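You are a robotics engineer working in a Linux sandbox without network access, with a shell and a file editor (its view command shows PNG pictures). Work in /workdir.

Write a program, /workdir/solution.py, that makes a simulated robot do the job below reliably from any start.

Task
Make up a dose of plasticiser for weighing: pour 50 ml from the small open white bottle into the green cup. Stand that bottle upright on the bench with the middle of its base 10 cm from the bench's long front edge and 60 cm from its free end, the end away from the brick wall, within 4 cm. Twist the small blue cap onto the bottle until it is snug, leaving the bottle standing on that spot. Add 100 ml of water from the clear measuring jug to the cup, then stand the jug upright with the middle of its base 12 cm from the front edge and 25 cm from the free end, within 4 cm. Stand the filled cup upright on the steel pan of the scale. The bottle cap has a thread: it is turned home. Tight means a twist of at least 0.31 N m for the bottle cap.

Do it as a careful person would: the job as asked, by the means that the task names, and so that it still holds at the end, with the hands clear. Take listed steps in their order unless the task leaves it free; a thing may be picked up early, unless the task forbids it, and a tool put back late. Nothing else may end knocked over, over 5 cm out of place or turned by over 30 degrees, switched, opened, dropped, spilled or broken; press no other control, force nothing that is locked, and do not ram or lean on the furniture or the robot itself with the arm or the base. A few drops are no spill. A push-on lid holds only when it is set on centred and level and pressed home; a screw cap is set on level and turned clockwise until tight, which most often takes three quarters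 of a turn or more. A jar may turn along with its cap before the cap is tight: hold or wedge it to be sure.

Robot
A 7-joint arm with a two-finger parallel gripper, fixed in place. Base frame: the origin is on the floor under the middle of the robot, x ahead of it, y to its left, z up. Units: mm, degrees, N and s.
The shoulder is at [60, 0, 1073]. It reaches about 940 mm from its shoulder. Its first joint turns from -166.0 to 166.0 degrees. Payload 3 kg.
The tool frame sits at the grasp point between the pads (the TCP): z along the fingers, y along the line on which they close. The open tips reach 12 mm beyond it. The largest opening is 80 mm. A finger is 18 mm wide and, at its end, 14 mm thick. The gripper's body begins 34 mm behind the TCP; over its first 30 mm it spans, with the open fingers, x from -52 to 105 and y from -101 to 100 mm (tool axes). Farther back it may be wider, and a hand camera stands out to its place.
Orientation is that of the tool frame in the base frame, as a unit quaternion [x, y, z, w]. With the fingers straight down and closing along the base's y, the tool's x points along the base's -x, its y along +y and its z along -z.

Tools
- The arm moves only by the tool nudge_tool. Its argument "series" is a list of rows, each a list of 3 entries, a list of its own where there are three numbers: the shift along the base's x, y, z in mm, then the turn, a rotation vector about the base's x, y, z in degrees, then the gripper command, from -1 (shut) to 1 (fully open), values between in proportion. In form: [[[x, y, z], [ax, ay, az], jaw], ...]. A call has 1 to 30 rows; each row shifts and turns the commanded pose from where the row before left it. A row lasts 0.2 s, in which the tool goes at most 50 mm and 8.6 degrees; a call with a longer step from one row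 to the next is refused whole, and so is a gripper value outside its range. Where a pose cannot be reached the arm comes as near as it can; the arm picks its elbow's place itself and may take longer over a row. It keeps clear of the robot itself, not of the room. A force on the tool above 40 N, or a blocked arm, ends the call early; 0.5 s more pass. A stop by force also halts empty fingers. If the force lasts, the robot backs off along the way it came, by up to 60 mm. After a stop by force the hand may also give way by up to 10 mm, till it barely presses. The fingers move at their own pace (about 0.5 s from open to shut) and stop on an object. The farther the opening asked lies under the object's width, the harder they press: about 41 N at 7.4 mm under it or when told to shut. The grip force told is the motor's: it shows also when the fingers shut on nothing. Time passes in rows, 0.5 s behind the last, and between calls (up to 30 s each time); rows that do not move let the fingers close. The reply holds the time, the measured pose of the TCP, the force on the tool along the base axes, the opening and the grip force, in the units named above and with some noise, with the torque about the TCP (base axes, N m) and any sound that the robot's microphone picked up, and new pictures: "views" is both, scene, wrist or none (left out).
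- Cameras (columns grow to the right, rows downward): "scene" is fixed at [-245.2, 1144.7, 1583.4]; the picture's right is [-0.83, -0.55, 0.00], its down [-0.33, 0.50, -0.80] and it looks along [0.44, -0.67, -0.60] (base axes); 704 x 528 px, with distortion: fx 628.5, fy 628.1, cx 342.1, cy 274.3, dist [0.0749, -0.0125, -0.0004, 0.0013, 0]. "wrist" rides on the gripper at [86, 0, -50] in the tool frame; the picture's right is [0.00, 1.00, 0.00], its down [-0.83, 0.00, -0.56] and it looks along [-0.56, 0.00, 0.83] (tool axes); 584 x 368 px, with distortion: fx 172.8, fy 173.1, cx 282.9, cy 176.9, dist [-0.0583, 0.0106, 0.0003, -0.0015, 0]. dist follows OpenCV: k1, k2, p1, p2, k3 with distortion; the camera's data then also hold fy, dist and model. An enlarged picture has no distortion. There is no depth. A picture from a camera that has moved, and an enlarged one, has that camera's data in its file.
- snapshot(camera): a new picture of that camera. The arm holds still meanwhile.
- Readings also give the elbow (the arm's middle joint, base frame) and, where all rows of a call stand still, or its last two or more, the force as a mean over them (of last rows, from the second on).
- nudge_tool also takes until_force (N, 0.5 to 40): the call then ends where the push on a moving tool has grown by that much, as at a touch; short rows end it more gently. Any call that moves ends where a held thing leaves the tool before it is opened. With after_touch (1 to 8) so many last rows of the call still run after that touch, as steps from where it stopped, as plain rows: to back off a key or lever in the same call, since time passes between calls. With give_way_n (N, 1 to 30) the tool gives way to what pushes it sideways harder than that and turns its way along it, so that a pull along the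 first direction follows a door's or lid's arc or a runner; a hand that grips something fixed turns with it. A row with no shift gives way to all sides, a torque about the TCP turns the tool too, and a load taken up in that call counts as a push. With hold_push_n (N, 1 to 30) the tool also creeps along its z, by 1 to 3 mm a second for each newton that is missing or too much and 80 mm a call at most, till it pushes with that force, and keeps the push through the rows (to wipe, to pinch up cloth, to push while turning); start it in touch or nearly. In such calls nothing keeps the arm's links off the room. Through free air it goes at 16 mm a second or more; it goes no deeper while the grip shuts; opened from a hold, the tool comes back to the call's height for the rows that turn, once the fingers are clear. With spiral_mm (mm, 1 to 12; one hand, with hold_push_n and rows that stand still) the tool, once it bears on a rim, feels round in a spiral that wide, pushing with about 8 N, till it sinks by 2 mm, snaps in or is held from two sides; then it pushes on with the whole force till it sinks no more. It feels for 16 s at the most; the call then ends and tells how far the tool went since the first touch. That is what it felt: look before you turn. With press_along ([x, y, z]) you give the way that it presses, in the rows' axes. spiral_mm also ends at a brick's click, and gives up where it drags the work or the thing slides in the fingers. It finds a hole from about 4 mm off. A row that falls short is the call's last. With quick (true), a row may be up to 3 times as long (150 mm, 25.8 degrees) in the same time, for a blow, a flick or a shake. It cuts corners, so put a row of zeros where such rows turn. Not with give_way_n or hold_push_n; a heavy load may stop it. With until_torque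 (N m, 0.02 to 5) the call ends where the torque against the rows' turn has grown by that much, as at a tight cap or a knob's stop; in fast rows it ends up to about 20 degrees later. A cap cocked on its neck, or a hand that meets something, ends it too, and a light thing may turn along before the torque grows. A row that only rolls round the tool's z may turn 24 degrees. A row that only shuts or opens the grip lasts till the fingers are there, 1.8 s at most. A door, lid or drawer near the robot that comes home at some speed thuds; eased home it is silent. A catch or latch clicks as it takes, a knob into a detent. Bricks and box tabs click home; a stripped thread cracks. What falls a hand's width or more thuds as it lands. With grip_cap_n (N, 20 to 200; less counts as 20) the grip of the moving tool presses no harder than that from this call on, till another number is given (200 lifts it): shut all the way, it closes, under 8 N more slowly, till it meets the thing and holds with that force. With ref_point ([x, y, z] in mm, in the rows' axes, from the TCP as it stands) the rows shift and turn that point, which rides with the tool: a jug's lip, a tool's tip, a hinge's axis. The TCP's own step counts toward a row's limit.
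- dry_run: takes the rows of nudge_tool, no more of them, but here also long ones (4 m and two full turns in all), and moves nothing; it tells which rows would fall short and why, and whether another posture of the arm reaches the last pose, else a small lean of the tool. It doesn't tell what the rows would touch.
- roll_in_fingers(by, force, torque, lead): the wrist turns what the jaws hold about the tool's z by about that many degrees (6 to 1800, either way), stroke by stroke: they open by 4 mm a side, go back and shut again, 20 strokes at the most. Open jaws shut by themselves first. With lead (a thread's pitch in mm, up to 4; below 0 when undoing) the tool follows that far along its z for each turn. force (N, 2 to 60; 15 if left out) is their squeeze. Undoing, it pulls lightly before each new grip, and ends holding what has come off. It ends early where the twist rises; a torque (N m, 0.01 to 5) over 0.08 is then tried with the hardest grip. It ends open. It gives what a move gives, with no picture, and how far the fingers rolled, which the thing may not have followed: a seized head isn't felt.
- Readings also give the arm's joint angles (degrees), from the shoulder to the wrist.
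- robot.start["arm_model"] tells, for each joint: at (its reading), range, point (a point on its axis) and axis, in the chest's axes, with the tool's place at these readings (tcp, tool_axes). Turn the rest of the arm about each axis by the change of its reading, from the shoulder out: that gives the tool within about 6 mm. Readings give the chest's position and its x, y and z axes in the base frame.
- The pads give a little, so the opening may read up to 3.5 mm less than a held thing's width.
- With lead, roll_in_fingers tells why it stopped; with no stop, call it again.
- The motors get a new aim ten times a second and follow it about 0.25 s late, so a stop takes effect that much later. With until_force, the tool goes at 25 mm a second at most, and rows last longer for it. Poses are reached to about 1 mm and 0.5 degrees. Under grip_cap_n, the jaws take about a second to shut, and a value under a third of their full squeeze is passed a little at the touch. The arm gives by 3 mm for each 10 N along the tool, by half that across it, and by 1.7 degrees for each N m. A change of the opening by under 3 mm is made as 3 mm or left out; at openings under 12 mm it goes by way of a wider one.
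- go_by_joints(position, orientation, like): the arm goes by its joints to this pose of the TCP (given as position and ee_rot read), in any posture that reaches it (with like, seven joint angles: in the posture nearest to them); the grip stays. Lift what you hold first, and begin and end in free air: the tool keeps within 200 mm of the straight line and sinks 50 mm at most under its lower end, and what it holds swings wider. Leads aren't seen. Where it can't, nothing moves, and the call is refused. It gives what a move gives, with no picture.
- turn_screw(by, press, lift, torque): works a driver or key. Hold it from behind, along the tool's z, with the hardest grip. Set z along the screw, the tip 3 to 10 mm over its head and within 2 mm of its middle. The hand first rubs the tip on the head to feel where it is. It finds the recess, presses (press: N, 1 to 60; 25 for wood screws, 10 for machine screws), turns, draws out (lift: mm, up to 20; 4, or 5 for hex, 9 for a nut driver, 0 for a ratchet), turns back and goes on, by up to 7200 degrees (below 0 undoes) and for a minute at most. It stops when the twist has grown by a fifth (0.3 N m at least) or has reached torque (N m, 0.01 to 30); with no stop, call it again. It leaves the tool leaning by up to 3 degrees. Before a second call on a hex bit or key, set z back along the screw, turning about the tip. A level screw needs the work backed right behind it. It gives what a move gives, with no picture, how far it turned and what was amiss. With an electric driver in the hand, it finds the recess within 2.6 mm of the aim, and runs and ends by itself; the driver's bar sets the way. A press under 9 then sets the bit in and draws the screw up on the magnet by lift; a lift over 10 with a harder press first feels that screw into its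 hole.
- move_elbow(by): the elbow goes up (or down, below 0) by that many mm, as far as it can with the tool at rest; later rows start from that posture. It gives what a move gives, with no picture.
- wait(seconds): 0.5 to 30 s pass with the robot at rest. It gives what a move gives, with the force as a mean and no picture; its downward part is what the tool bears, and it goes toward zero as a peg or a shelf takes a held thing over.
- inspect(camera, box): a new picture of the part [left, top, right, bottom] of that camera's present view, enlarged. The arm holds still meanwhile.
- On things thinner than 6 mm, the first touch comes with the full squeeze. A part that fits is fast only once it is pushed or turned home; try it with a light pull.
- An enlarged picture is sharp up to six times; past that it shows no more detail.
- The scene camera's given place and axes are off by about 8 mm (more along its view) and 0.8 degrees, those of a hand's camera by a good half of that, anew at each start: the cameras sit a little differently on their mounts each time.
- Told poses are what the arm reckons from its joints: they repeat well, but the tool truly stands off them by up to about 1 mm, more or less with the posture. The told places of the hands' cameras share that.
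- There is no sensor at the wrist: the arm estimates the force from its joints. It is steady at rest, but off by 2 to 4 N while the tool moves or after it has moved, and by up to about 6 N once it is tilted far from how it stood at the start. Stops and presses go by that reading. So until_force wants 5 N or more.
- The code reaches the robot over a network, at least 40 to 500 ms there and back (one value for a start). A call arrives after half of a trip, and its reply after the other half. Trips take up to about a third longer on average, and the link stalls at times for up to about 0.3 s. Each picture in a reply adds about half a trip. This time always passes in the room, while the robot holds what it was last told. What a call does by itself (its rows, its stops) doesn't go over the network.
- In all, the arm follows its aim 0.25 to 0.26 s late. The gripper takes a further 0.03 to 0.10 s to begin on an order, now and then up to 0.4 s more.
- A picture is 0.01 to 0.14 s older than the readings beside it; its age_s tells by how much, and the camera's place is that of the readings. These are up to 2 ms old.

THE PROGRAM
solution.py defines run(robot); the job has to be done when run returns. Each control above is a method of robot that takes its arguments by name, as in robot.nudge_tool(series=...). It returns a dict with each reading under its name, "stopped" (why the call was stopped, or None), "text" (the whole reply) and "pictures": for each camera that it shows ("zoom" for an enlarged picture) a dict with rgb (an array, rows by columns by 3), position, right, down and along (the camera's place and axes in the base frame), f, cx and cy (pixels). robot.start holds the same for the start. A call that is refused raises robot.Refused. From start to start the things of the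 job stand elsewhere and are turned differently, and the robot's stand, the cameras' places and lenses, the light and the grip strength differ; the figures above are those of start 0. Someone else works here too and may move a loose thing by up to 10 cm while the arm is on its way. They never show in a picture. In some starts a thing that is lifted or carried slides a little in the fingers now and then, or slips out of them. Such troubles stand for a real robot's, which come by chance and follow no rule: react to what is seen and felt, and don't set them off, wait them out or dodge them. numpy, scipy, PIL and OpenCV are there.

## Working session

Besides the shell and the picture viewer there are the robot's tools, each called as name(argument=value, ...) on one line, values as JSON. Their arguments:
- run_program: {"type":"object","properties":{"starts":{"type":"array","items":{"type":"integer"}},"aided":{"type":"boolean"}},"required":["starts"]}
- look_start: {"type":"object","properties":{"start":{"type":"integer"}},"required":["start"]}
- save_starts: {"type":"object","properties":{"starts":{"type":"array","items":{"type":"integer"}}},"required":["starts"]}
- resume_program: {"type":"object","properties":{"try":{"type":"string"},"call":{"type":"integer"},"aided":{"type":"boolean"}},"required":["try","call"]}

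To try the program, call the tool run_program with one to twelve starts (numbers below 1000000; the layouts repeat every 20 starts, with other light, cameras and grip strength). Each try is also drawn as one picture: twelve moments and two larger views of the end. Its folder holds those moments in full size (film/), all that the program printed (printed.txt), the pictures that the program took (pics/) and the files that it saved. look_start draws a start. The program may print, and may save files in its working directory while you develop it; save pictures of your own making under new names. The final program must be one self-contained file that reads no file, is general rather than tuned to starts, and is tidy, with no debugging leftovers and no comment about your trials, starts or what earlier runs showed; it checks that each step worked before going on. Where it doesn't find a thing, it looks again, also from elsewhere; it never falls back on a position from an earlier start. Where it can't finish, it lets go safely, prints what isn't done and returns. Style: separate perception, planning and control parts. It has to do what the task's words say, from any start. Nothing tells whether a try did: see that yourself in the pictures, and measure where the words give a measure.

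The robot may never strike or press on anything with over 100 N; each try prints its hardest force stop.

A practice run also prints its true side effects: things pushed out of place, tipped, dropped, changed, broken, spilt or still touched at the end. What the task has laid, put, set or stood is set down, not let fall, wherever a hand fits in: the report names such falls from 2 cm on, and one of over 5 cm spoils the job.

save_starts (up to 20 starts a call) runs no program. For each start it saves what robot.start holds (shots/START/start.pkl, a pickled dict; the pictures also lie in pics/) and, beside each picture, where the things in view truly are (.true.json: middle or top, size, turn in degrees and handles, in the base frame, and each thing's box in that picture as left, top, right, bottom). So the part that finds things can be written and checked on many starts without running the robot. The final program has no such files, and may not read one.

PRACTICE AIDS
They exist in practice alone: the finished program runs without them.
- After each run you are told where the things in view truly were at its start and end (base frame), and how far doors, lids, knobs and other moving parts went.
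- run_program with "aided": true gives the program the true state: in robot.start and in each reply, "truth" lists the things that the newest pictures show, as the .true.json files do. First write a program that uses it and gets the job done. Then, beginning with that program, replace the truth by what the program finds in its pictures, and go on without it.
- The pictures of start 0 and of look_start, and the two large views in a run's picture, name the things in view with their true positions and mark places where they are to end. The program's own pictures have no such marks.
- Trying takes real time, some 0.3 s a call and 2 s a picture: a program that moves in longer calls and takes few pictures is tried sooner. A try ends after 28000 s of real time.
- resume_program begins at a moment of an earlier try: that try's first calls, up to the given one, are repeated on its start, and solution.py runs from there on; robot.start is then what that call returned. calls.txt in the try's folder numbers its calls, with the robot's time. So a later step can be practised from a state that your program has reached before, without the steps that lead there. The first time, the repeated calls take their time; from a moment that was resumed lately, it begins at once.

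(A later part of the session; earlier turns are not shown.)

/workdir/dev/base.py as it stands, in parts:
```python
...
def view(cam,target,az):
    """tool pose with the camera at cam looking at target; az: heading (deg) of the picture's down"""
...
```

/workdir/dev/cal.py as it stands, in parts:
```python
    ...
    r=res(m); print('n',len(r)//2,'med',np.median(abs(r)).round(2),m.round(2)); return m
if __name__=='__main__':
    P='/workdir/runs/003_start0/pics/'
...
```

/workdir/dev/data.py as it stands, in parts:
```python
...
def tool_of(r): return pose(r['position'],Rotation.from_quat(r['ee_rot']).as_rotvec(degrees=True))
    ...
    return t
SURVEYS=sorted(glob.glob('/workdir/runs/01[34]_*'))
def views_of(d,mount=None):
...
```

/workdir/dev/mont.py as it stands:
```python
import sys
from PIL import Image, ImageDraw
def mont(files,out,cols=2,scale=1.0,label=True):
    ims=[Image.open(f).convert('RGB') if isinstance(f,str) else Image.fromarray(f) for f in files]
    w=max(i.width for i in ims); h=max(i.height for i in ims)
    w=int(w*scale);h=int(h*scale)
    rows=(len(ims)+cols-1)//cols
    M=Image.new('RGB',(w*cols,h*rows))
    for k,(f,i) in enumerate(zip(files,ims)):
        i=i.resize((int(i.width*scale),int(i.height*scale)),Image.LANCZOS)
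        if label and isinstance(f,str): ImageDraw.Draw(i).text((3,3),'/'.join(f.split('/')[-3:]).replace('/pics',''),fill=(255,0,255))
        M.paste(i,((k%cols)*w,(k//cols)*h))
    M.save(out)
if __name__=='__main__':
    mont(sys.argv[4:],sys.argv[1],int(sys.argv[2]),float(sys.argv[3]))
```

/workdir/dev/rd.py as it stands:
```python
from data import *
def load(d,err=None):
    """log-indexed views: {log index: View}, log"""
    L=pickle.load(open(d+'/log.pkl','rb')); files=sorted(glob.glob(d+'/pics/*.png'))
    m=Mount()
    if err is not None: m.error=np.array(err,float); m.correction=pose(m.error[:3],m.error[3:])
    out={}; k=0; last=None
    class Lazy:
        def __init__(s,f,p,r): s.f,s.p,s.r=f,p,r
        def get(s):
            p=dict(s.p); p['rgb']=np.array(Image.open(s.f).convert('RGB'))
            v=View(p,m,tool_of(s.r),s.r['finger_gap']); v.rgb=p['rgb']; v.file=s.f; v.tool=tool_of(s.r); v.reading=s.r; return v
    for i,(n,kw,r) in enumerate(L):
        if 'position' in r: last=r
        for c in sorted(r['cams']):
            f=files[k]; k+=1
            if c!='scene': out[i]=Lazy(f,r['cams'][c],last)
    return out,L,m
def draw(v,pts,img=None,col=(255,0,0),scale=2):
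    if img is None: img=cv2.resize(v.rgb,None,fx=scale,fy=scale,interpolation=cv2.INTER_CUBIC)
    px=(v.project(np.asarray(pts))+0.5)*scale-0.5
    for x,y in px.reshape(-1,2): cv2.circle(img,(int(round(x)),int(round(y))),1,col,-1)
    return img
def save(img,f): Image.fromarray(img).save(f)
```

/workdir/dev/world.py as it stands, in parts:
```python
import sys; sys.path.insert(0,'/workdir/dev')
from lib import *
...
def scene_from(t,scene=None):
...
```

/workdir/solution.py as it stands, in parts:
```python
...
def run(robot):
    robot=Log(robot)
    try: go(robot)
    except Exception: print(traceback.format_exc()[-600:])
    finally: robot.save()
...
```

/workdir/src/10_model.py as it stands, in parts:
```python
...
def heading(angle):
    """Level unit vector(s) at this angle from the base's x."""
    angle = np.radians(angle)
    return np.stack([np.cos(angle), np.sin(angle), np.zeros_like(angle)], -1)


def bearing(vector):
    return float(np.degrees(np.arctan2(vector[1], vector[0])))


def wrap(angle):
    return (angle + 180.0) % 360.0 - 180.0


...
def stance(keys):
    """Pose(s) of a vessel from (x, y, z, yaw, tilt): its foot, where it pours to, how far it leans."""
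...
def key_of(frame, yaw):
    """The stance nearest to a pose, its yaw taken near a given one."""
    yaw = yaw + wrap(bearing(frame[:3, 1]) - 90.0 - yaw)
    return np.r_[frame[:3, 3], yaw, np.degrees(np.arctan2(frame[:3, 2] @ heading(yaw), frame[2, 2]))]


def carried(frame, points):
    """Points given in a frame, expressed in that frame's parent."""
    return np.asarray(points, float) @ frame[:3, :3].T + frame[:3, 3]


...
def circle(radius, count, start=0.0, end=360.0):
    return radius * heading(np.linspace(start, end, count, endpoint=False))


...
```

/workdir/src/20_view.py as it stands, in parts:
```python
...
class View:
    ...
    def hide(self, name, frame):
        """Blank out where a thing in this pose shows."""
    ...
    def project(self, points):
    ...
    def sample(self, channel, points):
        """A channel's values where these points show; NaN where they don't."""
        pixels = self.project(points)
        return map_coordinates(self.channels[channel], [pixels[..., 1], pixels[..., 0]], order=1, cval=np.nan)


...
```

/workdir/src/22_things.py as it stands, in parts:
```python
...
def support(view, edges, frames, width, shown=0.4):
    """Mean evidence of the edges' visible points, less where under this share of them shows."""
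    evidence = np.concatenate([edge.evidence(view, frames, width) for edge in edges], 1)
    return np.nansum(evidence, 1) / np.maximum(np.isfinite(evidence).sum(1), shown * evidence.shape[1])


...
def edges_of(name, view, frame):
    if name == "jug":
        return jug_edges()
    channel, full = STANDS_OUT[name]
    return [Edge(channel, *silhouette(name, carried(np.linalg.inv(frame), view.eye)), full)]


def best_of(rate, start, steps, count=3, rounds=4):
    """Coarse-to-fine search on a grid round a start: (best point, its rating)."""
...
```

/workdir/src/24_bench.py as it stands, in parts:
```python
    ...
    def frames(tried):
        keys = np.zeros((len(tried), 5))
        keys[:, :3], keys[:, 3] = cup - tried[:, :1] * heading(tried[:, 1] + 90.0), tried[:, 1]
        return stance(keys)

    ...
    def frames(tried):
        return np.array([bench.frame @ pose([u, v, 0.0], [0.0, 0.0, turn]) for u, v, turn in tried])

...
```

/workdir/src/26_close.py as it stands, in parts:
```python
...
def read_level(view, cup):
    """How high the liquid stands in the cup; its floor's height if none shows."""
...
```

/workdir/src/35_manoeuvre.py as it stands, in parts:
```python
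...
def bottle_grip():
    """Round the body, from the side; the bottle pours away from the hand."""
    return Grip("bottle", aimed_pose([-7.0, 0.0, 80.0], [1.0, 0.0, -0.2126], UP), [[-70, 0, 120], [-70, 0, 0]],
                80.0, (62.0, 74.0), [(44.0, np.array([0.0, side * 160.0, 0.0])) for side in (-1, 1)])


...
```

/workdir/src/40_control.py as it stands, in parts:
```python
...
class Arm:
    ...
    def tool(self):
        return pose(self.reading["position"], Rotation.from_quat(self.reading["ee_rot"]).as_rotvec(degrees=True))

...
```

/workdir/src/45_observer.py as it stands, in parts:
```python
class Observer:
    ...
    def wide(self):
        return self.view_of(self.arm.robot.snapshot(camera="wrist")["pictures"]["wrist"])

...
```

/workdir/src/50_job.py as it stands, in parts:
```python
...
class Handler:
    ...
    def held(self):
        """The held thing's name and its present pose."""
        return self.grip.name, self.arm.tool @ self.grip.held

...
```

View /tmp/m.png

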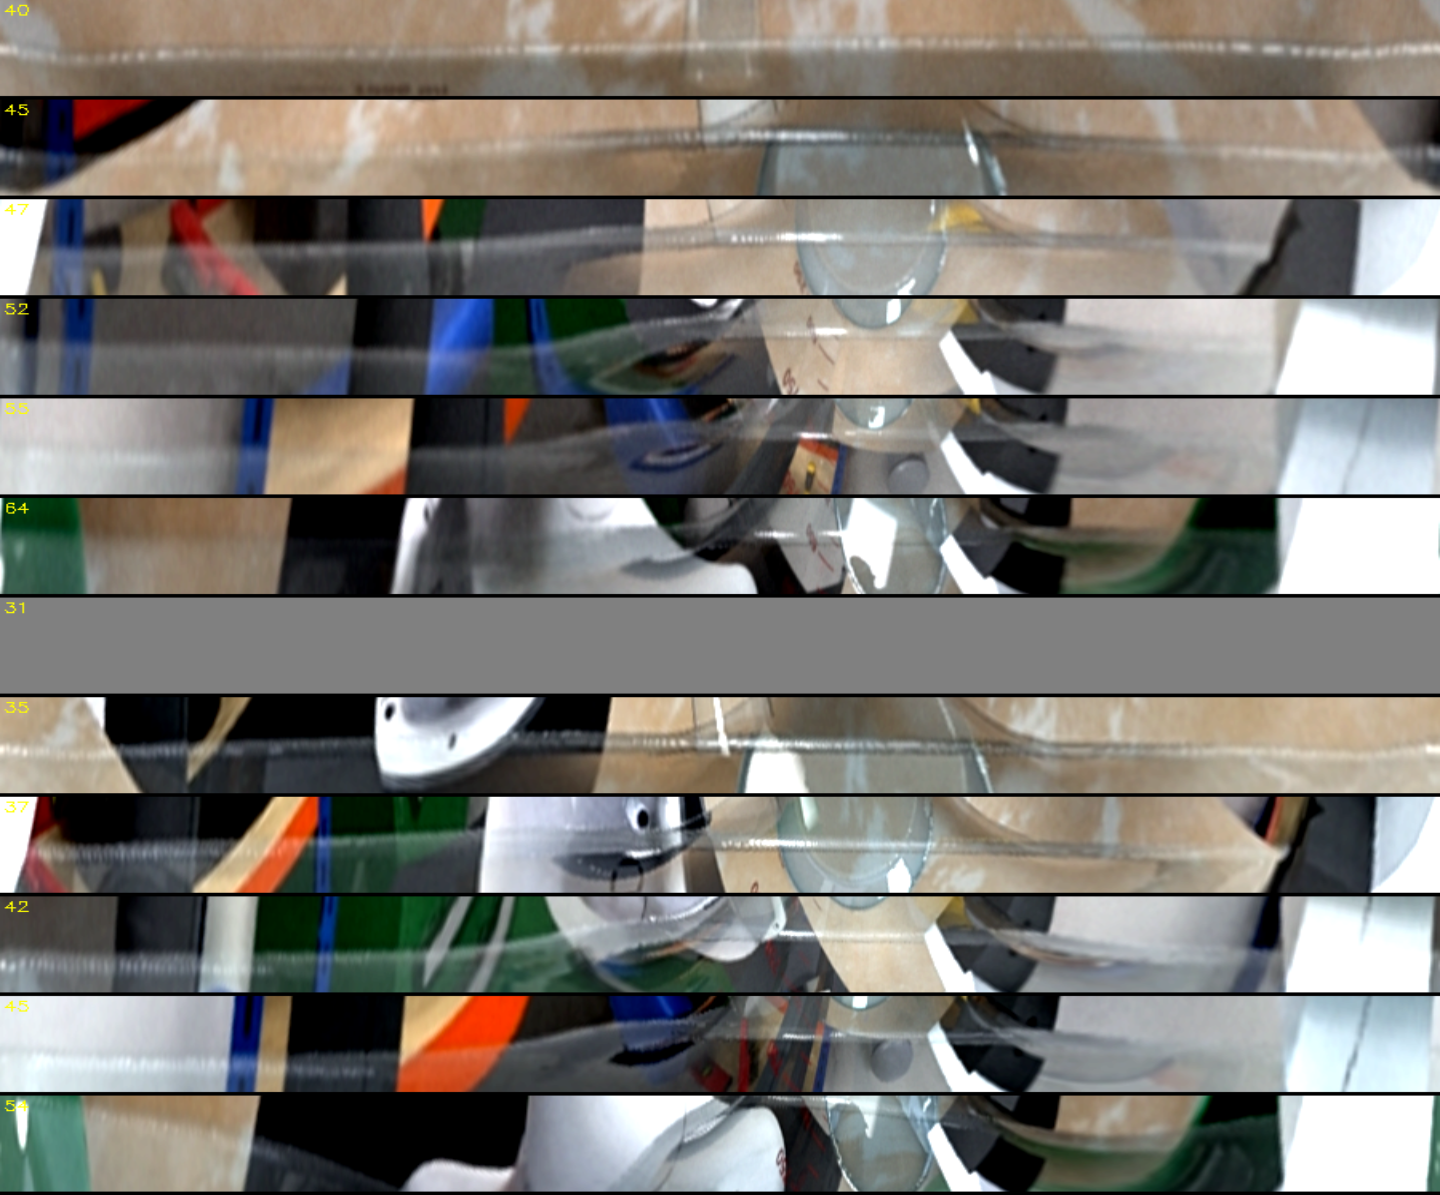

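```bash
cd /workdir; cat > /tmp/b.py <<'E'
import sys; sys.path.insert(0,'/workdir/dev')
from rd import *
import time
def grainmap(view,scale,floor=0.012):
    key=('g',scale,floor)
    if key not in view.__dict__:
        lv=np.log(cv2.GaussianBlur(view.rgb.astype(np.float32),(0,0),0.9)+8.0)
        gx,gy=cv2.Sobel(lv,-1,1,0,scale=1/8),cv2.Sobel(lv,-1,0,1,scale=1/8)
        xx,yy,xy=[(a*b).mean(2) for a,b in ((gx,gx),(gy,gy),(gx,gy))]
        n=xx+yy+floor**2
        view.__dict__[key]=[cv2.GaussianBlur(c/n,(0,0),scale) for c in (xx-yy,2*xy)]
    return view.__dict__[key]
def contour_ev(view,P,T,frames,scale,floor=0.012,mask=True):
    axes=np.swapaxes(frames[:,:3,:3],1,2)
    a=view.project(P@axes+frames[:,None,:3,3]); b=view.project((P+T)@axes+frames[:,None,:3,3])
    d=b-a; ang=2*np.arctan2(d[...,1],d[...,0])
    C,S=grainmap(view,scale,floor)
    if mask: C=np.where(view.hidden,np.nan,C)
    s=lambda c: map_coordinates(c,[a[...,1],a[...,0]],order=1,cval=np.nan)
    return -(s(C)*np.cos(ang)+s(S)*np.sin(ang))
def contours(name,eye):
    P,T=[],[]
    outline=OUTLINE[name]
    for (r0,h0),(r1,h1) in zip(outline,outline[1:]):
        cosine=(r0+(r1-r0)/(h1-h0)*(eye[2]-h0))/max(np.hypot(*eye[:2]),1e-6)
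        for side in (-1,1) if abs(cosine)<1 else ():
            radial=heading(bearing(eye)+side*np.degrees(np.arccos(cosine)))
            l=np.linspace(r0*radial+h0*UP,r1*radial+h1*UP,int((h1-h0)/3)); P.append(l[1:-1]); T.append(l[2:]-l[1:-1])
    if name=='jug':
        ang=np.arange(0,360,2.5); rim=np.interp(np.abs(wrap(ang)),*JUG_RIM.T)[:,None]*heading(ang)+145*UP
        for l in (rim,circle(50,48)+1*UP): P.append(l); T.append((np.roll(l,-1,0)-np.roll(l,1,0))/4)
        for y in (-9,9):
            l=np.array([[x,y,132.] for x in np.arange(-90,-62,2.5)]); P.append(l); T.append(0*l+[1,0,0])
    return np.vstack(P),np.vstack(T)
def sup(view,P,T,frames,scale,floor=0.012,mask=True):
    e=contour_ev(view,P,T,frames,scale,floor,mask); return np.nansum(e,1)/np.maximum(np.isfinite(e).sum(1),0.5*e.shape[1])
def slid(tried,held):
    f=np.tile(np.eye(4),(len(tried),1,1)); f[:,:3,3]=tried[:,:3]; f[:,:3,:3]=Rotation.from_rotvec(tried[:,3:6],degrees=True).as_matrix(); return f@held
if __name__=='__main__':
  for d in ('016_start21','016_start26'):
    d='/workdir/runs/'+d
    V,L,m=load(d,np.load(d+'/mount.npy')); held=np.load(d+'/held.npy'); Tr=scene_from({t['name']:t for t in L[0][2]['truth']})
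    ids=[i for i in V if L[i][0]=='snapshot' and 3<V[i].r['finger_gap']<7]
    pre=[i for i in V if L[i][0]=='inspect' and i<ids[0]][-3:]
    for i in pre:
        v=V[i].get(); key=np.r_[Tr.foot['jug'],Tr.yaw['jug'],0]; P,T=contours('jug',carried(np.linalg.inv(stance(key)),v.eye))
        k,r=best_of(lambda ks:sup(v,P,T,stance(ks),2.0),key,[2,2,0,2,0],3,3)
        fal=[best_of(lambda ks:sup(v,P,T,stance(ks),2.0),key+np.r_[25*heading(a),0,0],[2,2,0,2,0],3,2)[1] for a in range(0,360,90)]
        print(i,(k-key).round(1),round(r,2),np.round(fal,2))
    best=np.zeros(6)
    for i in ids:
        v=V[i].get(); t0=time.time()
        for scale,steps,count in ((5,[2.5,0,2.5,0,2.0,0],4),(2,[1,0.6,1,0.6,0.7,0.6],1),(1.2,[.4,.3,.4,.3,.3,.3],1)):
            P,T=contours('jug',carried(np.linalg.inv(v.tool@slid(best[None],held)[0]),v.eye))
            best,r=best_of(lambda t:sup(v,P,T,v.tool@slid(t,held),scale),best,steps,count,1)
        print(i,round(key_of(v.tool@held,0)[4]),best.round(1),round(r,2),round(time.time()-t0,2))
E
python3 /tmp/b.py
```

```text
40 [ 0.3  0.8  0.  -0.3  0. ] 0.5 [0.21 0.16 0.11 0.11]
45 [ 2.   1.2  0.  -2.7  0. ] 0.44 [0.11 0.1  0.19 0.12]
47 [ 1.5  0.5  0.  -2.8  0. ] 0.47 [0.12 0.11 0.18 0.14]
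52 0 [ 1.4  0.3  0.6 -0.3 -1.   0.3] 0.49 0.19
55 0 [ 0.3 -0.6 -3.3  0.6 -4.3  0.6] 0.42 0.2
64 50 [ 1.7  0.3 -0.4  0.  -0.3  0.9] 0.54 0.21
66 0 [ 2.7 -0.6 -1.   0.9 -3.3  0.6] 0.44 0.18
75 58 [ 1.6 -0.3 -2.   0.9 -1.  -0. ] 0.5 0.17
77 0 [ 3.  -1.2 -2.   0.9 -2.   0.3] 0.48 0.17
86 62 [ 1.9 -0.9 -1.   0.3 -1.3  0.6] 0.51 0.17
88 0 [ 3.3 -1.2 -4.9  1.2 -6.3  0.6] 0.47 0.17
97 65 [ 2.2 -1.5 -2.4  0.6 -2.   0.3] 0.52 0.18
99 0 [ 3.6 -0.9 -3.8  1.5 -5.   0.6] 0.48 0.17
108 68 [ 2.1 -0.6 -2.4  0.6 -2.7  0.6] 0.51 0.18
110 0 [ 2.7 -1.5 -3.4  0.9 -5.7  0.3] 0.49 0.18
119 70 [ 3.1 -1.8 -2.   0.  -2.7  1.2] 0.49 0.18
121 0 [ 3.5 -0.9 -2.   0.9 -5.   0.9] 0.51 0.18
130 72 [ 2.4 -1.2 -2.   0.3 -3.   0.6] 0.48 0.17
132 0 [ 3.4 -1.5 -3.4  0.9 -6.3  0.3] 0.52 0.18
135 0 [ 3.  -0.6 -2.   0.9 -5.6  0.6] 0.48 0.18
31 [-8.2 -8.2  0.  -8.2  0. ] 0.0 [0. 0. 0. 0.]
35 [ 0.3  0.   0.  -1.5  0. ] 0.41 [0.12 0.14 0.11 0.06]
37 [ 0.6 -0.8  0.  -2.9  0. ] 0.44 [0.14 0.11 0.17 0.11]
42 0 [ 0.4  0.3  1.4 -0.3  0.3  0. ] 0.49 0.17
45 0 [ 1.8  1.2 -0.   0.6 -0.7  0.9] 0.52 0.17
54 49 [ 0.3  0.9  1.9  0.3 -6.   0.3] 0.57 0.17
56 0 [ 1.7  0.6  0.5  1.2 -7.   0.3] 0.54 0.17
65 58 [ 0.6  0.3  5.9  0.3 -8.   1.2] 0.54 0.17
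67 0 [ 2.  -0.6  4.5  0.9 -9.   1.5] 0.58 0.17
76 62 [ -0.1  -0.9   9.5   0.3 -14.    0.6] 0.47 0.18
78 0 [  0.3  -0.6  10.5   0.3 -16.    1.5] 0.5 0.18
87 65 [ -0.8  -1.2  10.1  -0.  -15.    0.6] 0.48 0.19
89 0 [ -0.4  -1.5   9.5  -0.3 -17.    1.5] 0.5 0.18
98 68 [ -1.5  -1.2  10.6   0.6 -18.    0.6] 0.42 0.18
100 0 [ -0.1  -1.5   9.5  -0.  -19.    1.5] 0.47 0.18
109 70 [ -1.2  -1.5   9.5  -0.  -18.    0.6] 0.49 0.18
111 0 [ -1.8  -1.8  10.9  -0.9 -21.    1.5] 0.48 0.17
120 72 [ -0.4  -1.5   9.5  -0.  -20.    0.9] 0.49 0.18
122 0 [ -1.5  -2.4  10.1  -0.3 -21.    0.3] 0.47 0.18
131 74 [ -2.6  -2.1   8.7  -0.3 -20.   -0.6] 0.5 0.18
133 0 [ -1.2  -1.2   8.7   0.3 -21.   -1.5] 0.49 0.17
142 76 [ -4.3  -1.8   8.3   0.3 -22.   -2.4] 0.49 0.18
144 0 [ -2.9  -1.2   7.3   0.9 -21.   -1.5] 0.51 0.17
153 78 [ -4.   -1.5   7.3   0.6 -24.   -2.4] 0.49 0.18
155 1 [ -3.6  -0.6   6.9   0.9 -23.   -1.8] 0.51 0.18
164 80 [ -4.7  -0.9   8.    1.2 -26.   -2.4] 0.48 0.17
166 0 [ -3.3  -1.8   6.9   0.9 -25.   -3.3] 0.5 0.18
169 0 [ -4.4  -2.1   7.5   0.6 -24.   -4.2] 0.55 0.17
```

```bash
cd /workdir; a=$(ls runs/016_start21/pics/*zoom.png | tail -1); b=$(ls runs/016_start26/pics/*zoom.png | tail -1); cat > /tmp/a.py <<'E'
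import sys; sys.path.insert(0,'/workdir/dev')
from rd import *
d='/workdir/runs/016_start21'; V,L,m=load(d,np.load(d+'/mount.npy')); held=np.load(d+'/held.npy')
print([V[i].f for i in (100,111,122,133)])
for i,(n,k,r) in enumerate(L):
    if n=='wait' and L[i+1][0]=='snapshot': print(i,key_of(tool_of(r)@held,0)[4].round(2),[L[j][2]['t'] for j in range(i-6,i+1)],L[i+2][2]['t'])
d='/workdir/runs/015_start21'; V,L,m=load(d); held=bottle_grip().held
for i,(n,k,r) in enumerate(L):
    if n=='wait' and L[i+1][0]=='snapshot': print(i,key_of(tool_of(r)@held,0)[4].round(2),[L[j][2]['t'] for j in range(i-8,i+1)],L[i+2][2]['t'])
E
python3 /tmp/a.py; ls runs/016_start21/pics | grep zoom.png | tail -12 | tr '\n' ' '; python3 dev/mont.py /tmp/m.png 3 1 $a $b $(ls runs/016_start21/pics/*zoom.png | tail -10 | head -4)
```

```text
['/workdir/runs/016_start21/pics/123_zoom.png', '/workdir/runs/016_start21/pics/136_zoom.png', '/workdir/runs/016_start21/pics/149_zoom.png', '/workdir/runs/016_start21/pics/161_zoom.png']
63 49.79 [76.6, 78.5, 80.2, 81.8, 83.5, 85.2, 86.9] 91.3
74 57.76 [96.0, 97.9, 99.6, 101.2, 102.9, 104.6, 106.3] 110.9
85 62.04 [115.7, 117.6, 119.3, 121.0, 122.7, 124.3, 126.0] 130.8
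96 64.66 [135.8, 137.7, 139.4, 141.1, 142.8, 144.6, 146.2] 151.0
107 67.95 [156.2, 158.1, 159.8, 161.4, 163.1, 164.8, 166.5] 171.6
118 69.72 [176.7, 178.5, 180.2, 181.9, 183.6, 185.3, 187.0] 192.0
129 71.69 [197.3, 199.2, 200.8, 202.5, 204.2, 205.8, 207.5] 212.5
64 70.34 [73.8, 75.7, 77.4, 79.0, 80.7, 82.4, 84.1, 85.7, 87.4] 92.0
78 74.32 [97.3, 99.2, 100.9, 102.6, 104.2, 106.0, 107.7, 109.3, 111.0] 115.6
92 77.06 [121.1, 123.0, 124.7, 126.3, 128.0, 129.7, 131.3, 133.0, 134.7] 139.5
106 80.22 [145.1, 147.0, 148.7, 150.4, 152.1, 153.8, 155.5, 157.2, 158.9] 163.7
120 82.42 [169.4, 171.3, 172.9, 174.6, 176.3, 178.0, 179.7, 181.3, 183.0] 188.0
134 84.21 [193.9, 195.8, 197.4, 199.1, 200.8, 202.5, 204.2, 205.8, 207.5] 212.5
148 85.26 [218.1, 220.0, 221.8, 223.4, 225.1, 226.8, 228.5, 230.1, 231.8] 236.8
136_zoom.png 149_zoom.png 161_zoom.png 172_zoom.png 174_zoom.png 177_zoom.png 179_zoom.png 180_zoom.png 181_zoom.png 186_zoom.png 188_zoom.png 203_zoom.png 
```

View /tmp/m.png

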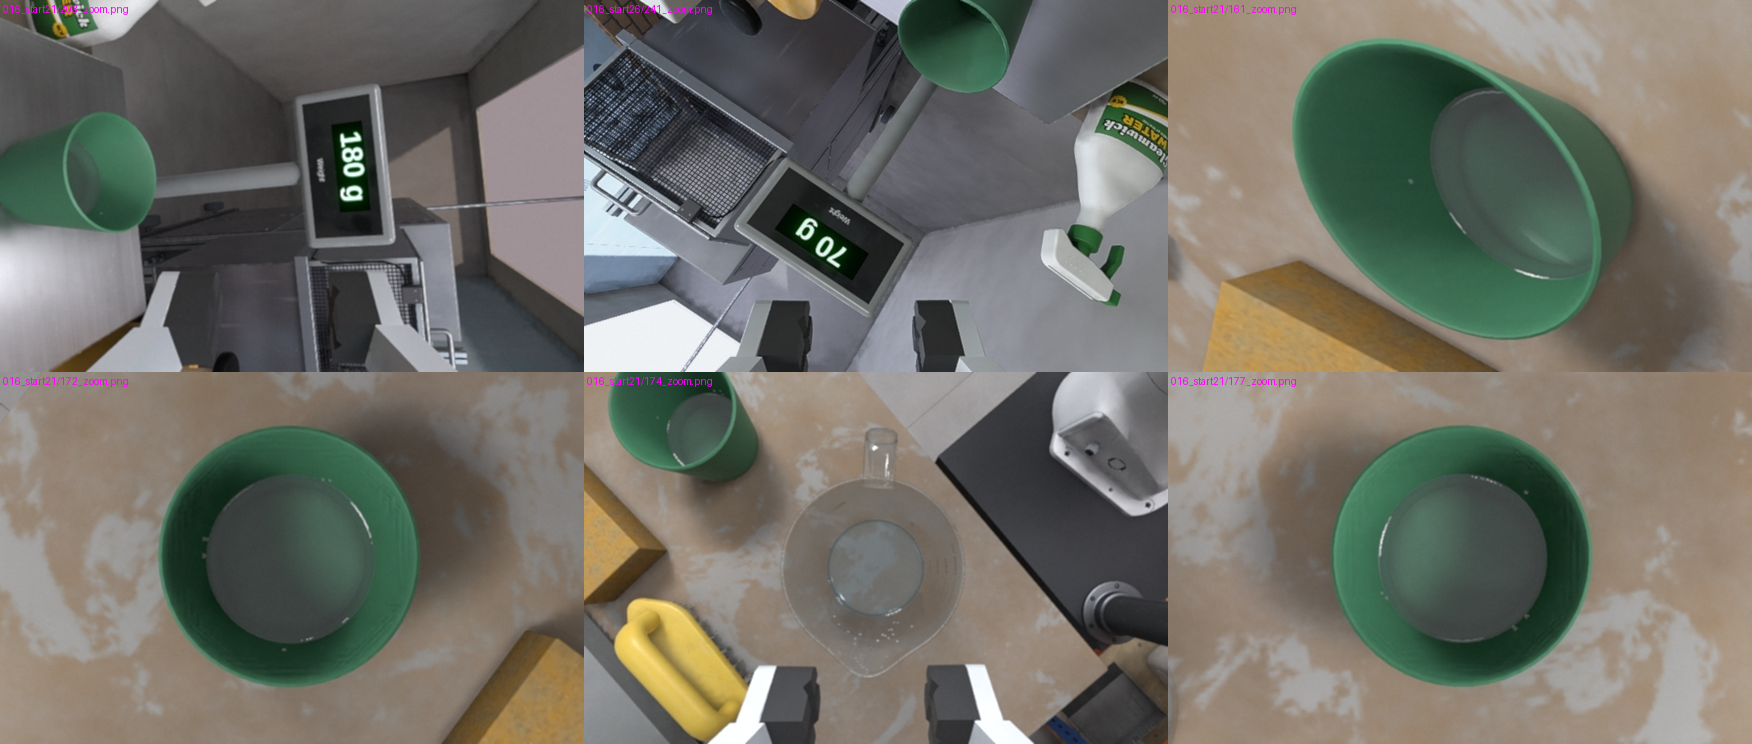

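```bash
cd /workdir; python3 - <<'E'
import pickle
L=pickle.load(open('runs/016_start21/log.pkl','rb'))
for t in L[133][2]['truth'][:4]: print(t)
E
cat > /tmp/c.py <<'E'
from b import *
d='/workdir/runs/015_start21'
V,L,m=load(d,[2.49,4.76,5.72,-0.69,0.45,0.26]); held=bottle_grip().held
OUTLINE['bottle']=np.array([[35.0, 0.0], [35.0, 113.0], [16.4, 144.0], [16.4, 165.0]])
def bcont(eye):
    P,T=contours('bottle',eye); k=P[:,2]>112; P,T=P[k],T[k]
    a=np.r_[np.arange(-85,86,4.)]+bearing(eye)
    l=35*heading(a)+113*UP
    l2=16.4*heading(np.arange(-100,101,10.)+bearing(eye)+180)+165*UP
    return np.vstack([P,l[:-1],l2[:-1]]),np.vstack([T,np.diff(l,axis=0)/4,np.diff(l2,axis=0)/4])
best=np.zeros(6); fs=[]
for i in (50,53,65,67,79,81,93,95,107,109,121,123,135,137,149,151,155):
    v=V[i].get(); t0=time.time()
    for scale,steps,count in ((6,[2,0,2,0,1.5,0],4),(2.5,[.8,0.6,.8,0,0.6,0],2),(1.2,[.3,.3,.3,0,.25,0],2)):
        P,T=bcont(carried(np.linalg.inv(v.tool@slid(best[None],held)[0]),v.eye))
        best,r=best_of(lambda t:sup(v,P,T,v.tool@slid(t,held),scale,mask=False),best,steps,count,1)
    print(i,round(key_of(v.tool@held,0)[4]),best.round(1),round(r,2),round(time.time()-t0,2))
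    if i in (50,53,109,121,151,155):
        save(draw(v,carried(v.tool@slid(best[None],held)[0],P),scale=1),f'/tmp/k{i}.png'); fs.append(f'/tmp/k{i}.png')
import subprocess; subprocess.run(['python3','/workdir/dev/mont.py','/tmp/m.png','3','1']+fs[:9])
E
cd /tmp; python3 c.py
```

```text
{'name': 'plasticiser bottle', 'centre': [594.0, 405.0, 932.0], 'size': [70.0, 70.0, 165.0], 'yaw': 170.0, 'tilt': 0, 'foot_top_z': [850.0, 1015.0]}
{'name': 'mixing cup', 'centre': [307.0, 422.0, 893.0], 'size': [104.0, 101.0, 85.0], 'yaw': -81.0, 'tilt': 0, 'foot_top_z': [850.0, 935.0]}
{'name': 'front of the bench', 'top': [750.0, 390.0, 850.0], 'size': [1680.0, 220.0], 'yaw': 0.0}
{'name': 'measuring jug', 'centre': [135.0, 304.0, 1069.0], 'size': [173.0, 120.0, 145.0], 'yaw': -44.0, 'tilt': 3, 'foot_top_z': [992.0, 1146.0], 'handles': [[193.0, 248.0, 1072.0]]}
50 0 [ 0.3  0.9 -4.3  0.  -1.7  0. ] 0.79 0.08
53 44 [ 0.6  1.2 -3.8  0.  -1.   0. ] 0.65 0.08
65 70 [ 1.1  0.9 -4.6  0.  -2.   0. ] 0.67 0.07
67 44 [ 0.5  1.2 -3.4  0.  -0.7  0. ] 0.62 0.08
79 74 [ 0.8  0.9 -4.2  0.  -1.   0. ] 0.7 0.08
81 44 [ 0.8  0.6 -4.2  0.  -1.5  0. ] 0.64 0.08
93 77 [ 1.1  1.2 -4.5  0.  -1.1  0. ] 0.69 0.07
95 44 [ 0.3  0.9 -4.5  0.  -1.4  0. ] 0.64 0.07
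107 80 [ 1.1  1.2 -4.2  0.  -0.8  0. ] 0.69 0.07
109 44 [ 0.2  0.9 -4.2  0.  -0.8  0. ] 0.64 0.07
121 82 [ 1.   1.2 -4.5  0.  -0.8  0. ] 0.69 0.08
123 44 [ 0.8  1.5 -3.4  0.   0.   0. ] 0.65 0.07
135 84 [ 1.4  1.2 -4.1  0.  -0.5  0. ] 0.68 0.07
137 44 [ 0.2  0.9 -3.6  0.  -0.4  0. ] 0.62 0.07
149 85 [ 1.   0.9 -3.9  0.  -0.4  0. ] 0.68 0.07
151 44 [-0.2  0.9 -3.6  0.  -0.1  0. ] 0.63 0.07
155 1 [ 0.1  1.2 -4.5  0.  -0.5  0. ] 0.75 0.07
```

View /tmp/m.png

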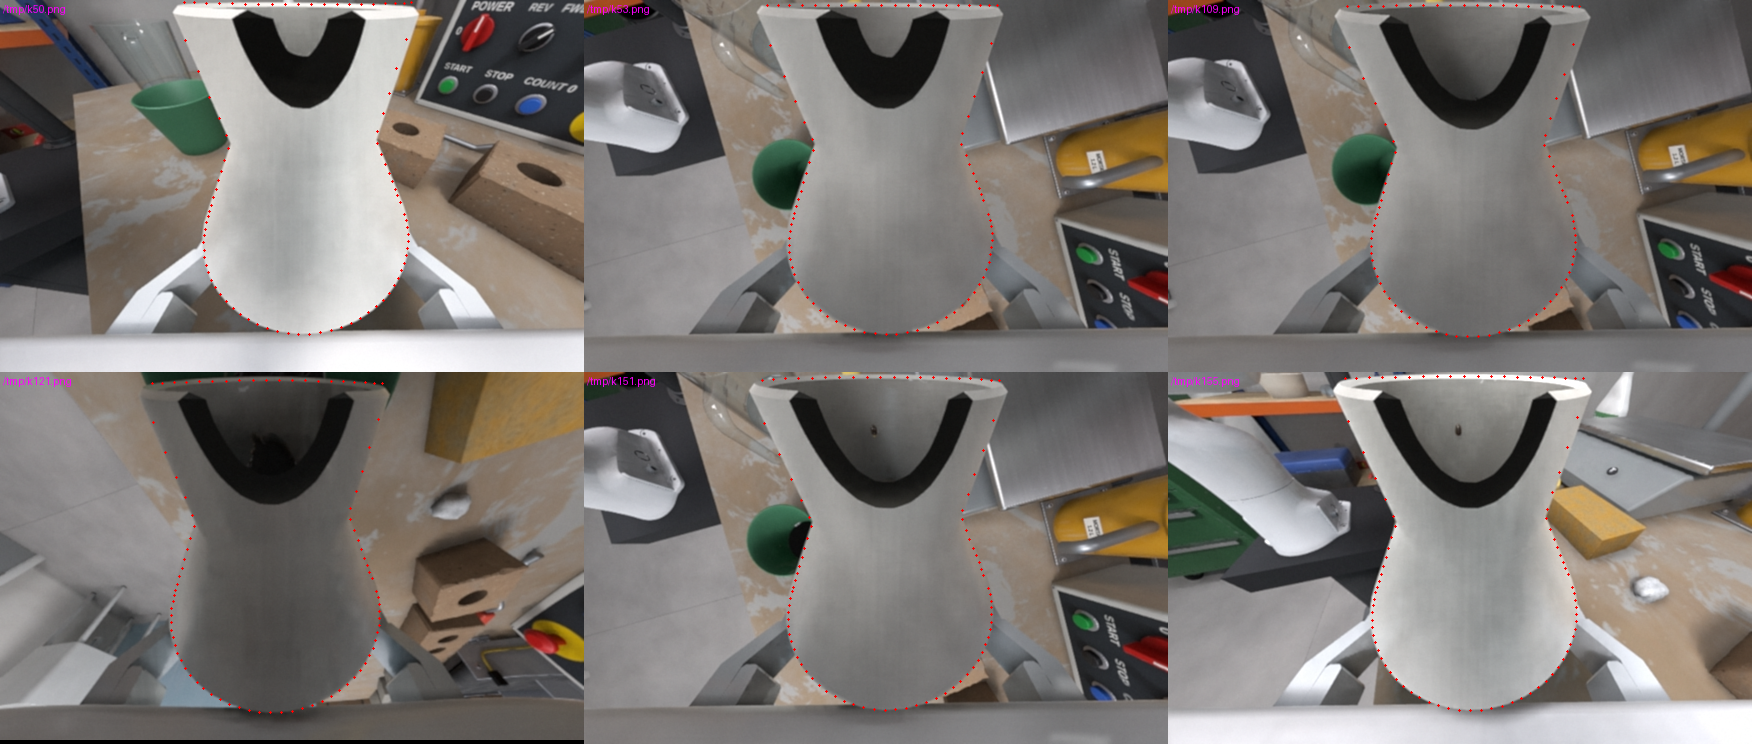

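```bash
cd /workdir; cat > /tmp/d.py <<'E'
from b import *
cols=[]
for d,err,ids in (('015_start21',[2.49,4.76,5.72,-0.69,0.45,0.26],(55,111,125,139,153)),('016_start21',None,(56,89,100,111,122,133)),('016_start26',None,(46,79,112))):
    d='/workdir/runs/'+d
    V,L,m=load(d,err or np.load(d+'/mount.npy')); Tr=scene_from({t['name']:t for t in L[0][2]['truth']})
    for i in ids:
        v=V[i].get(); key=np.r_[Tr.foot['cup'],0,0]
        if 'start21' in d and err: v.hide('bottle',v.tool@bottle_grip().held)
        res=[]
        for z in (0,1):
            k=key
            for w,s in ((2,1.5),(0.8,0.5),(0.5,0.15)):
                e=edges_of('cup',v,stance(k))
                k,r=best_of(lambda ks:support(v,e,stance(ks),w),k,[s,s,s*z*2,0,0],3,2)
            res.append((k,r))
        print(d[-11:],i,[((k-key)[:3].round(1),round(r,2),round(read_level(v,k[:3]),2)) for k,r in res],(v.eye-key[:3]).round(0))
        cup=res[1][0][:3]
        heights=np.arange(-6,36,0.1); ways=heading(bearing(cup-v.eye)+np.arange(-60,60.1,1.0))
        radii=CUP_INNER[0]+CUP_INNER[1]*(heights-CUP_FLOOR)
        px=v.project(cup+radii[:,None,None]*ways+heights[:,None,None]*UP).astype(np.float32)
        im=cv2.remap(v.rgb,px[...,0],px[...,1],cv2.INTER_CUBIC)[::-1].astype(float)
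        im=np.clip(im*130/np.median(im[...,1]),0,255).astype(np.uint8).copy()
        for h in range(0,36,5): im[len(heights)-1-int((h+6)*10),:8]=255
        cols.append(im); cols.append(np.zeros((len(heights),3,3),np.uint8))
save(np.hstack(cols),'/tmp/m.png')
E
cd /tmp; python3 d.py
```

```text
015_start21 55 [(array([-0.1, -0.1,  0. ]), 0.67, 2.5), (array([-0.5, -1.4, -1.5]), 0.67, 2.5)] [ 37. 154. 325.]
015_start21 111 [(array([0.1, 0. , 0. ]), 0.73, 2.5), (array([-0.4, -1.1, -1.2]), 0.72, 2.5)] [ 45. 158. 324.]
015_start21 125 [(array([-0.1,  0.1,  0. ]), 0.72, 7.4), (array([-0.1,  0. , -0.1]), 0.72, 7.3)] [ 46. 158. 324.]
015_start21 139 [(array([-0.3, -0.1,  0. ]), 0.73, 11.25), (array([-0.9, -1.4, -1.6]), 0.71, 10.7)] [ 46. 157. 324.]
015_start21 153 [(array([-0.1,  0.1,  0. ]), 0.73, 14.5), (array([-0.5, -1.3, -1.5]), 0.72, 14.0)] [ 46. 157. 324.]
016_start21 56 [(array([ 1.1, -0.2,  0. ]), 0.54, 2.5), (array([ 1.1, -0.2,  0. ]), 0.54, 2.5)] [ -83. -125.  328.]
016_start21 89 [(array([ 0.8, -0.5,  0. ]), 0.54, 2.5), (array([ 0.8, -0.6,  0. ]), 0.54, 2.5)] [ -83. -126.  327.]
016_start21 100 [(array([ 1.1, -0.3,  0. ]), 0.54, 9.5), (array([ 1.1, -0.4,  0.1]), 0.54, 9.5)] [ -83. -125.  328.]
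016_start21 111 [(array([ 1. , -0.2,  0. ]), 0.54, 18.75), (array([ 0.9, -0.3,  0.2]), 0.54, 18.8)] [ -83. -125.  328.]
016_start21 122 [(array([ 1. , -0.3,  0. ]), 0.54, 22.9), (array([ 0.9, -0.4,  0.2]), 0.54, 22.9)] [ -83. -126.  328.]
016_start21 133 [(array([ 1.1, -0.5,  0. ]), 0.54, 28.0), (array([ 1.1, -0.6,  0. ]), 0.54, 28.0)] [ -83. -126.  328.]
016_start26 46 [(array([ 0.8, -0.7,  0. ]), 0.53, 2.5), (array([ 0.6, -0.8,  0.3]), 0.53, 2.5)] [ -75. -133.  327.]
016_start26 79 [(array([ 0.3, -0.1,  0. ]), 0.53, 2.5), (array([ 0.2, -0.2,  0.4]), 0.53, 2.5)] [ -75. -133.  327.]
016_start26 112 [(array([-3.8,  3.1,  0. ]), 0.52, 2.5), (array([-3.9,  2.9,  0.6]), 0.52, 2.5)] [ -74. -133.  328.]
```

View /tmp/m.png

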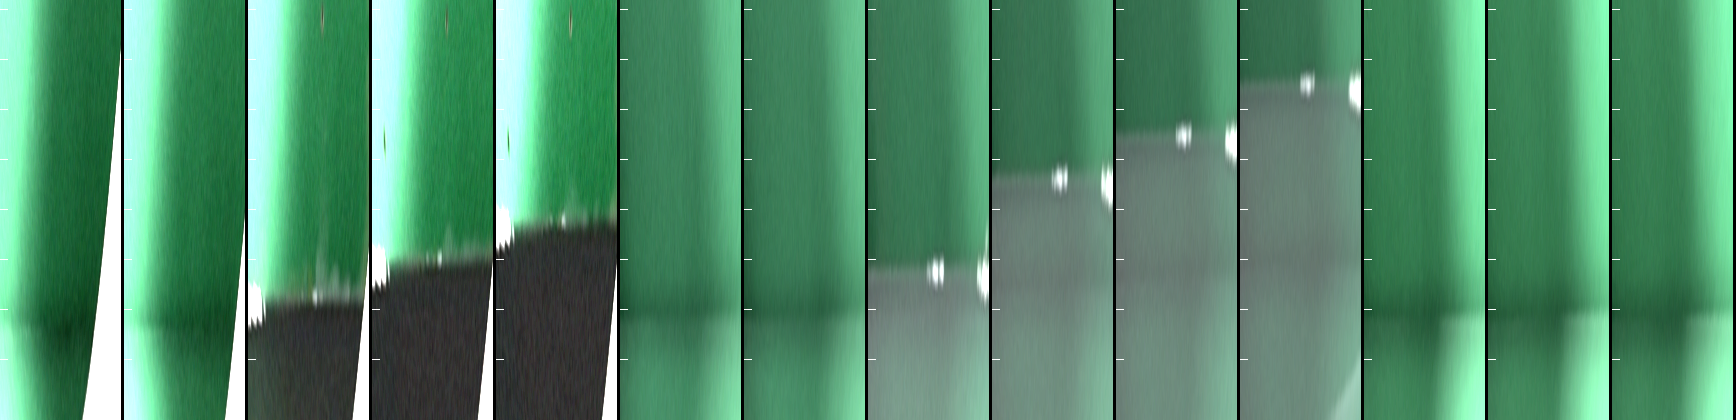

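```bash
cd /workdir; cat > /tmp/d.py <<'E'
from b import *
rows=[]
for d in ('016_start21','016_start26'):
    d='/workdir/runs/'+d
    V,L,m=load(d,np.load(d+'/mount.npy')); Tr=scene_from({t['name']:t for t in L[0][2]['truth']})
    for i in V:
        if L[i][0]!='inspect' or i<20: continue
        t=[t for t in L[i][2].get('truth',[]) if t['name']=='mixing cup']
        if not t: continue
        v=V[i].get(); c=np.array(t[0]['centre']); c[2]=850; off=(v.eye-c)
        if np.hypot(*off[:2])>15 or v.lens[0,0]<500: continue
        ang=np.arange(0,360,1.); rr=np.arange(30,58,0.05)
        ch=v.sample('green',c+85*UP+rr[:,None,None]*heading(ang))
        g=ch[:-10]-ch[10:]; k=np.nanargmax(np.where(rr[5:-5,None]>48,g,-9),0); r=rr[k+5]
        A=np.column_stack([np.ones(360),np.cos(np.radians(ang)),np.sin(np.radians(ang))]); s=np.linalg.lstsq(A,r,rcond=None)[0]
        print(i,off.round(1),s.round(2),t[0]['yaw'],(r-A@s)[::20].round(1))
        px=v.project(c+np.r_[s[1:],85]+rr[:,None,None]*heading(ang)).astype(np.float32)
        rows.append(cv2.remap(v.rgb,px[...,0],px[...,1],cv2.INTER_CUBIC)[::-1])
im=np.hstack(rows[:5]).copy()
for h in range(30,58,2): im[len(rr)-1-int((h-30)*20),:8]=255
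save(np.clip(im*1.5,0,255).astype(np.uint8),'/tmp/m.png')
E
cd /tmp; python3 d.py
```

```text
37 [ -3.8  -4.2 364.2] [51.88 -0.2   0.61] -81.0 [ 0.1 -0.1  0.  -0.2 -0.1 -0.   0.   0.   0.1  0.1 -0.   0.1 -0.  -0.1  0.1 -0.  -0.2  0. ]
142 [  1.6   6.4 364.3] [51.89 -0.18  0.43] -81.0 [ 0.1 -0.1  0.1 -0.  -0.1 -0.2  0.1  0.1  0.1  0.2 -0.3 -0.  -0.1 -0.1 -0.1 -0.  -0.   0.2]
147 [  1.6  -3.5 364.8] [51.94  0.14  0.76] -81.0 [ 0.  -0.   0.  -0.1 -0.1  0.   0.   0.1  0.2 -0.   0.  -0.2 -0.  -0.1  0.  -0.1  0.   0.2]
149 [  1.7  -3.3 363.6] [30.25  0.    0.  ] -81.0 [-0. -0. -0. -0. -0. -0. -0. -0. -0. -0. -0. -0. -0. -0. -0. -0. -0. -0.]
150 [  2.1  -3.4 364.3] [30.25  0.    0.  ] -81.0 [-0. -0. -0. -0. -0. -0. -0. -0. -0. -0. -0. -0. -0. -0. -0. -0. -0. -0.]
26 [  6.   -3.7 367.6] [51.78  0.57  0.62] 0.0 [ 0.1 -0.1  0.  -0.1 -0.1 -0.2  0.   0.1  0.1  0.1  0.1 -0.1 -0.  -0.1 -0.2  0.1  0.1  0.1]
177 [ 13.8  -4.2 367.9] [51.76  2.24  0.7 ] -2.0 [ 0.   0.1 -0.1 -0.1 -0.1 -0.2  0.   0.1  0.1  0.1  0.  -0.2  0.1 -0.1 -0.   0.1 -0.2  0. ]
185 [  4.5  -2.2 368.3] [51.84  0.99  0.34] -2.0 [ 0.1  0.1  0.  -0.1 -0.1 -0.2 -0.1  0.  -0.  -0.  -0.  -0.1  0.   0.1 -0.1  0.  -0.  -0.1]
```

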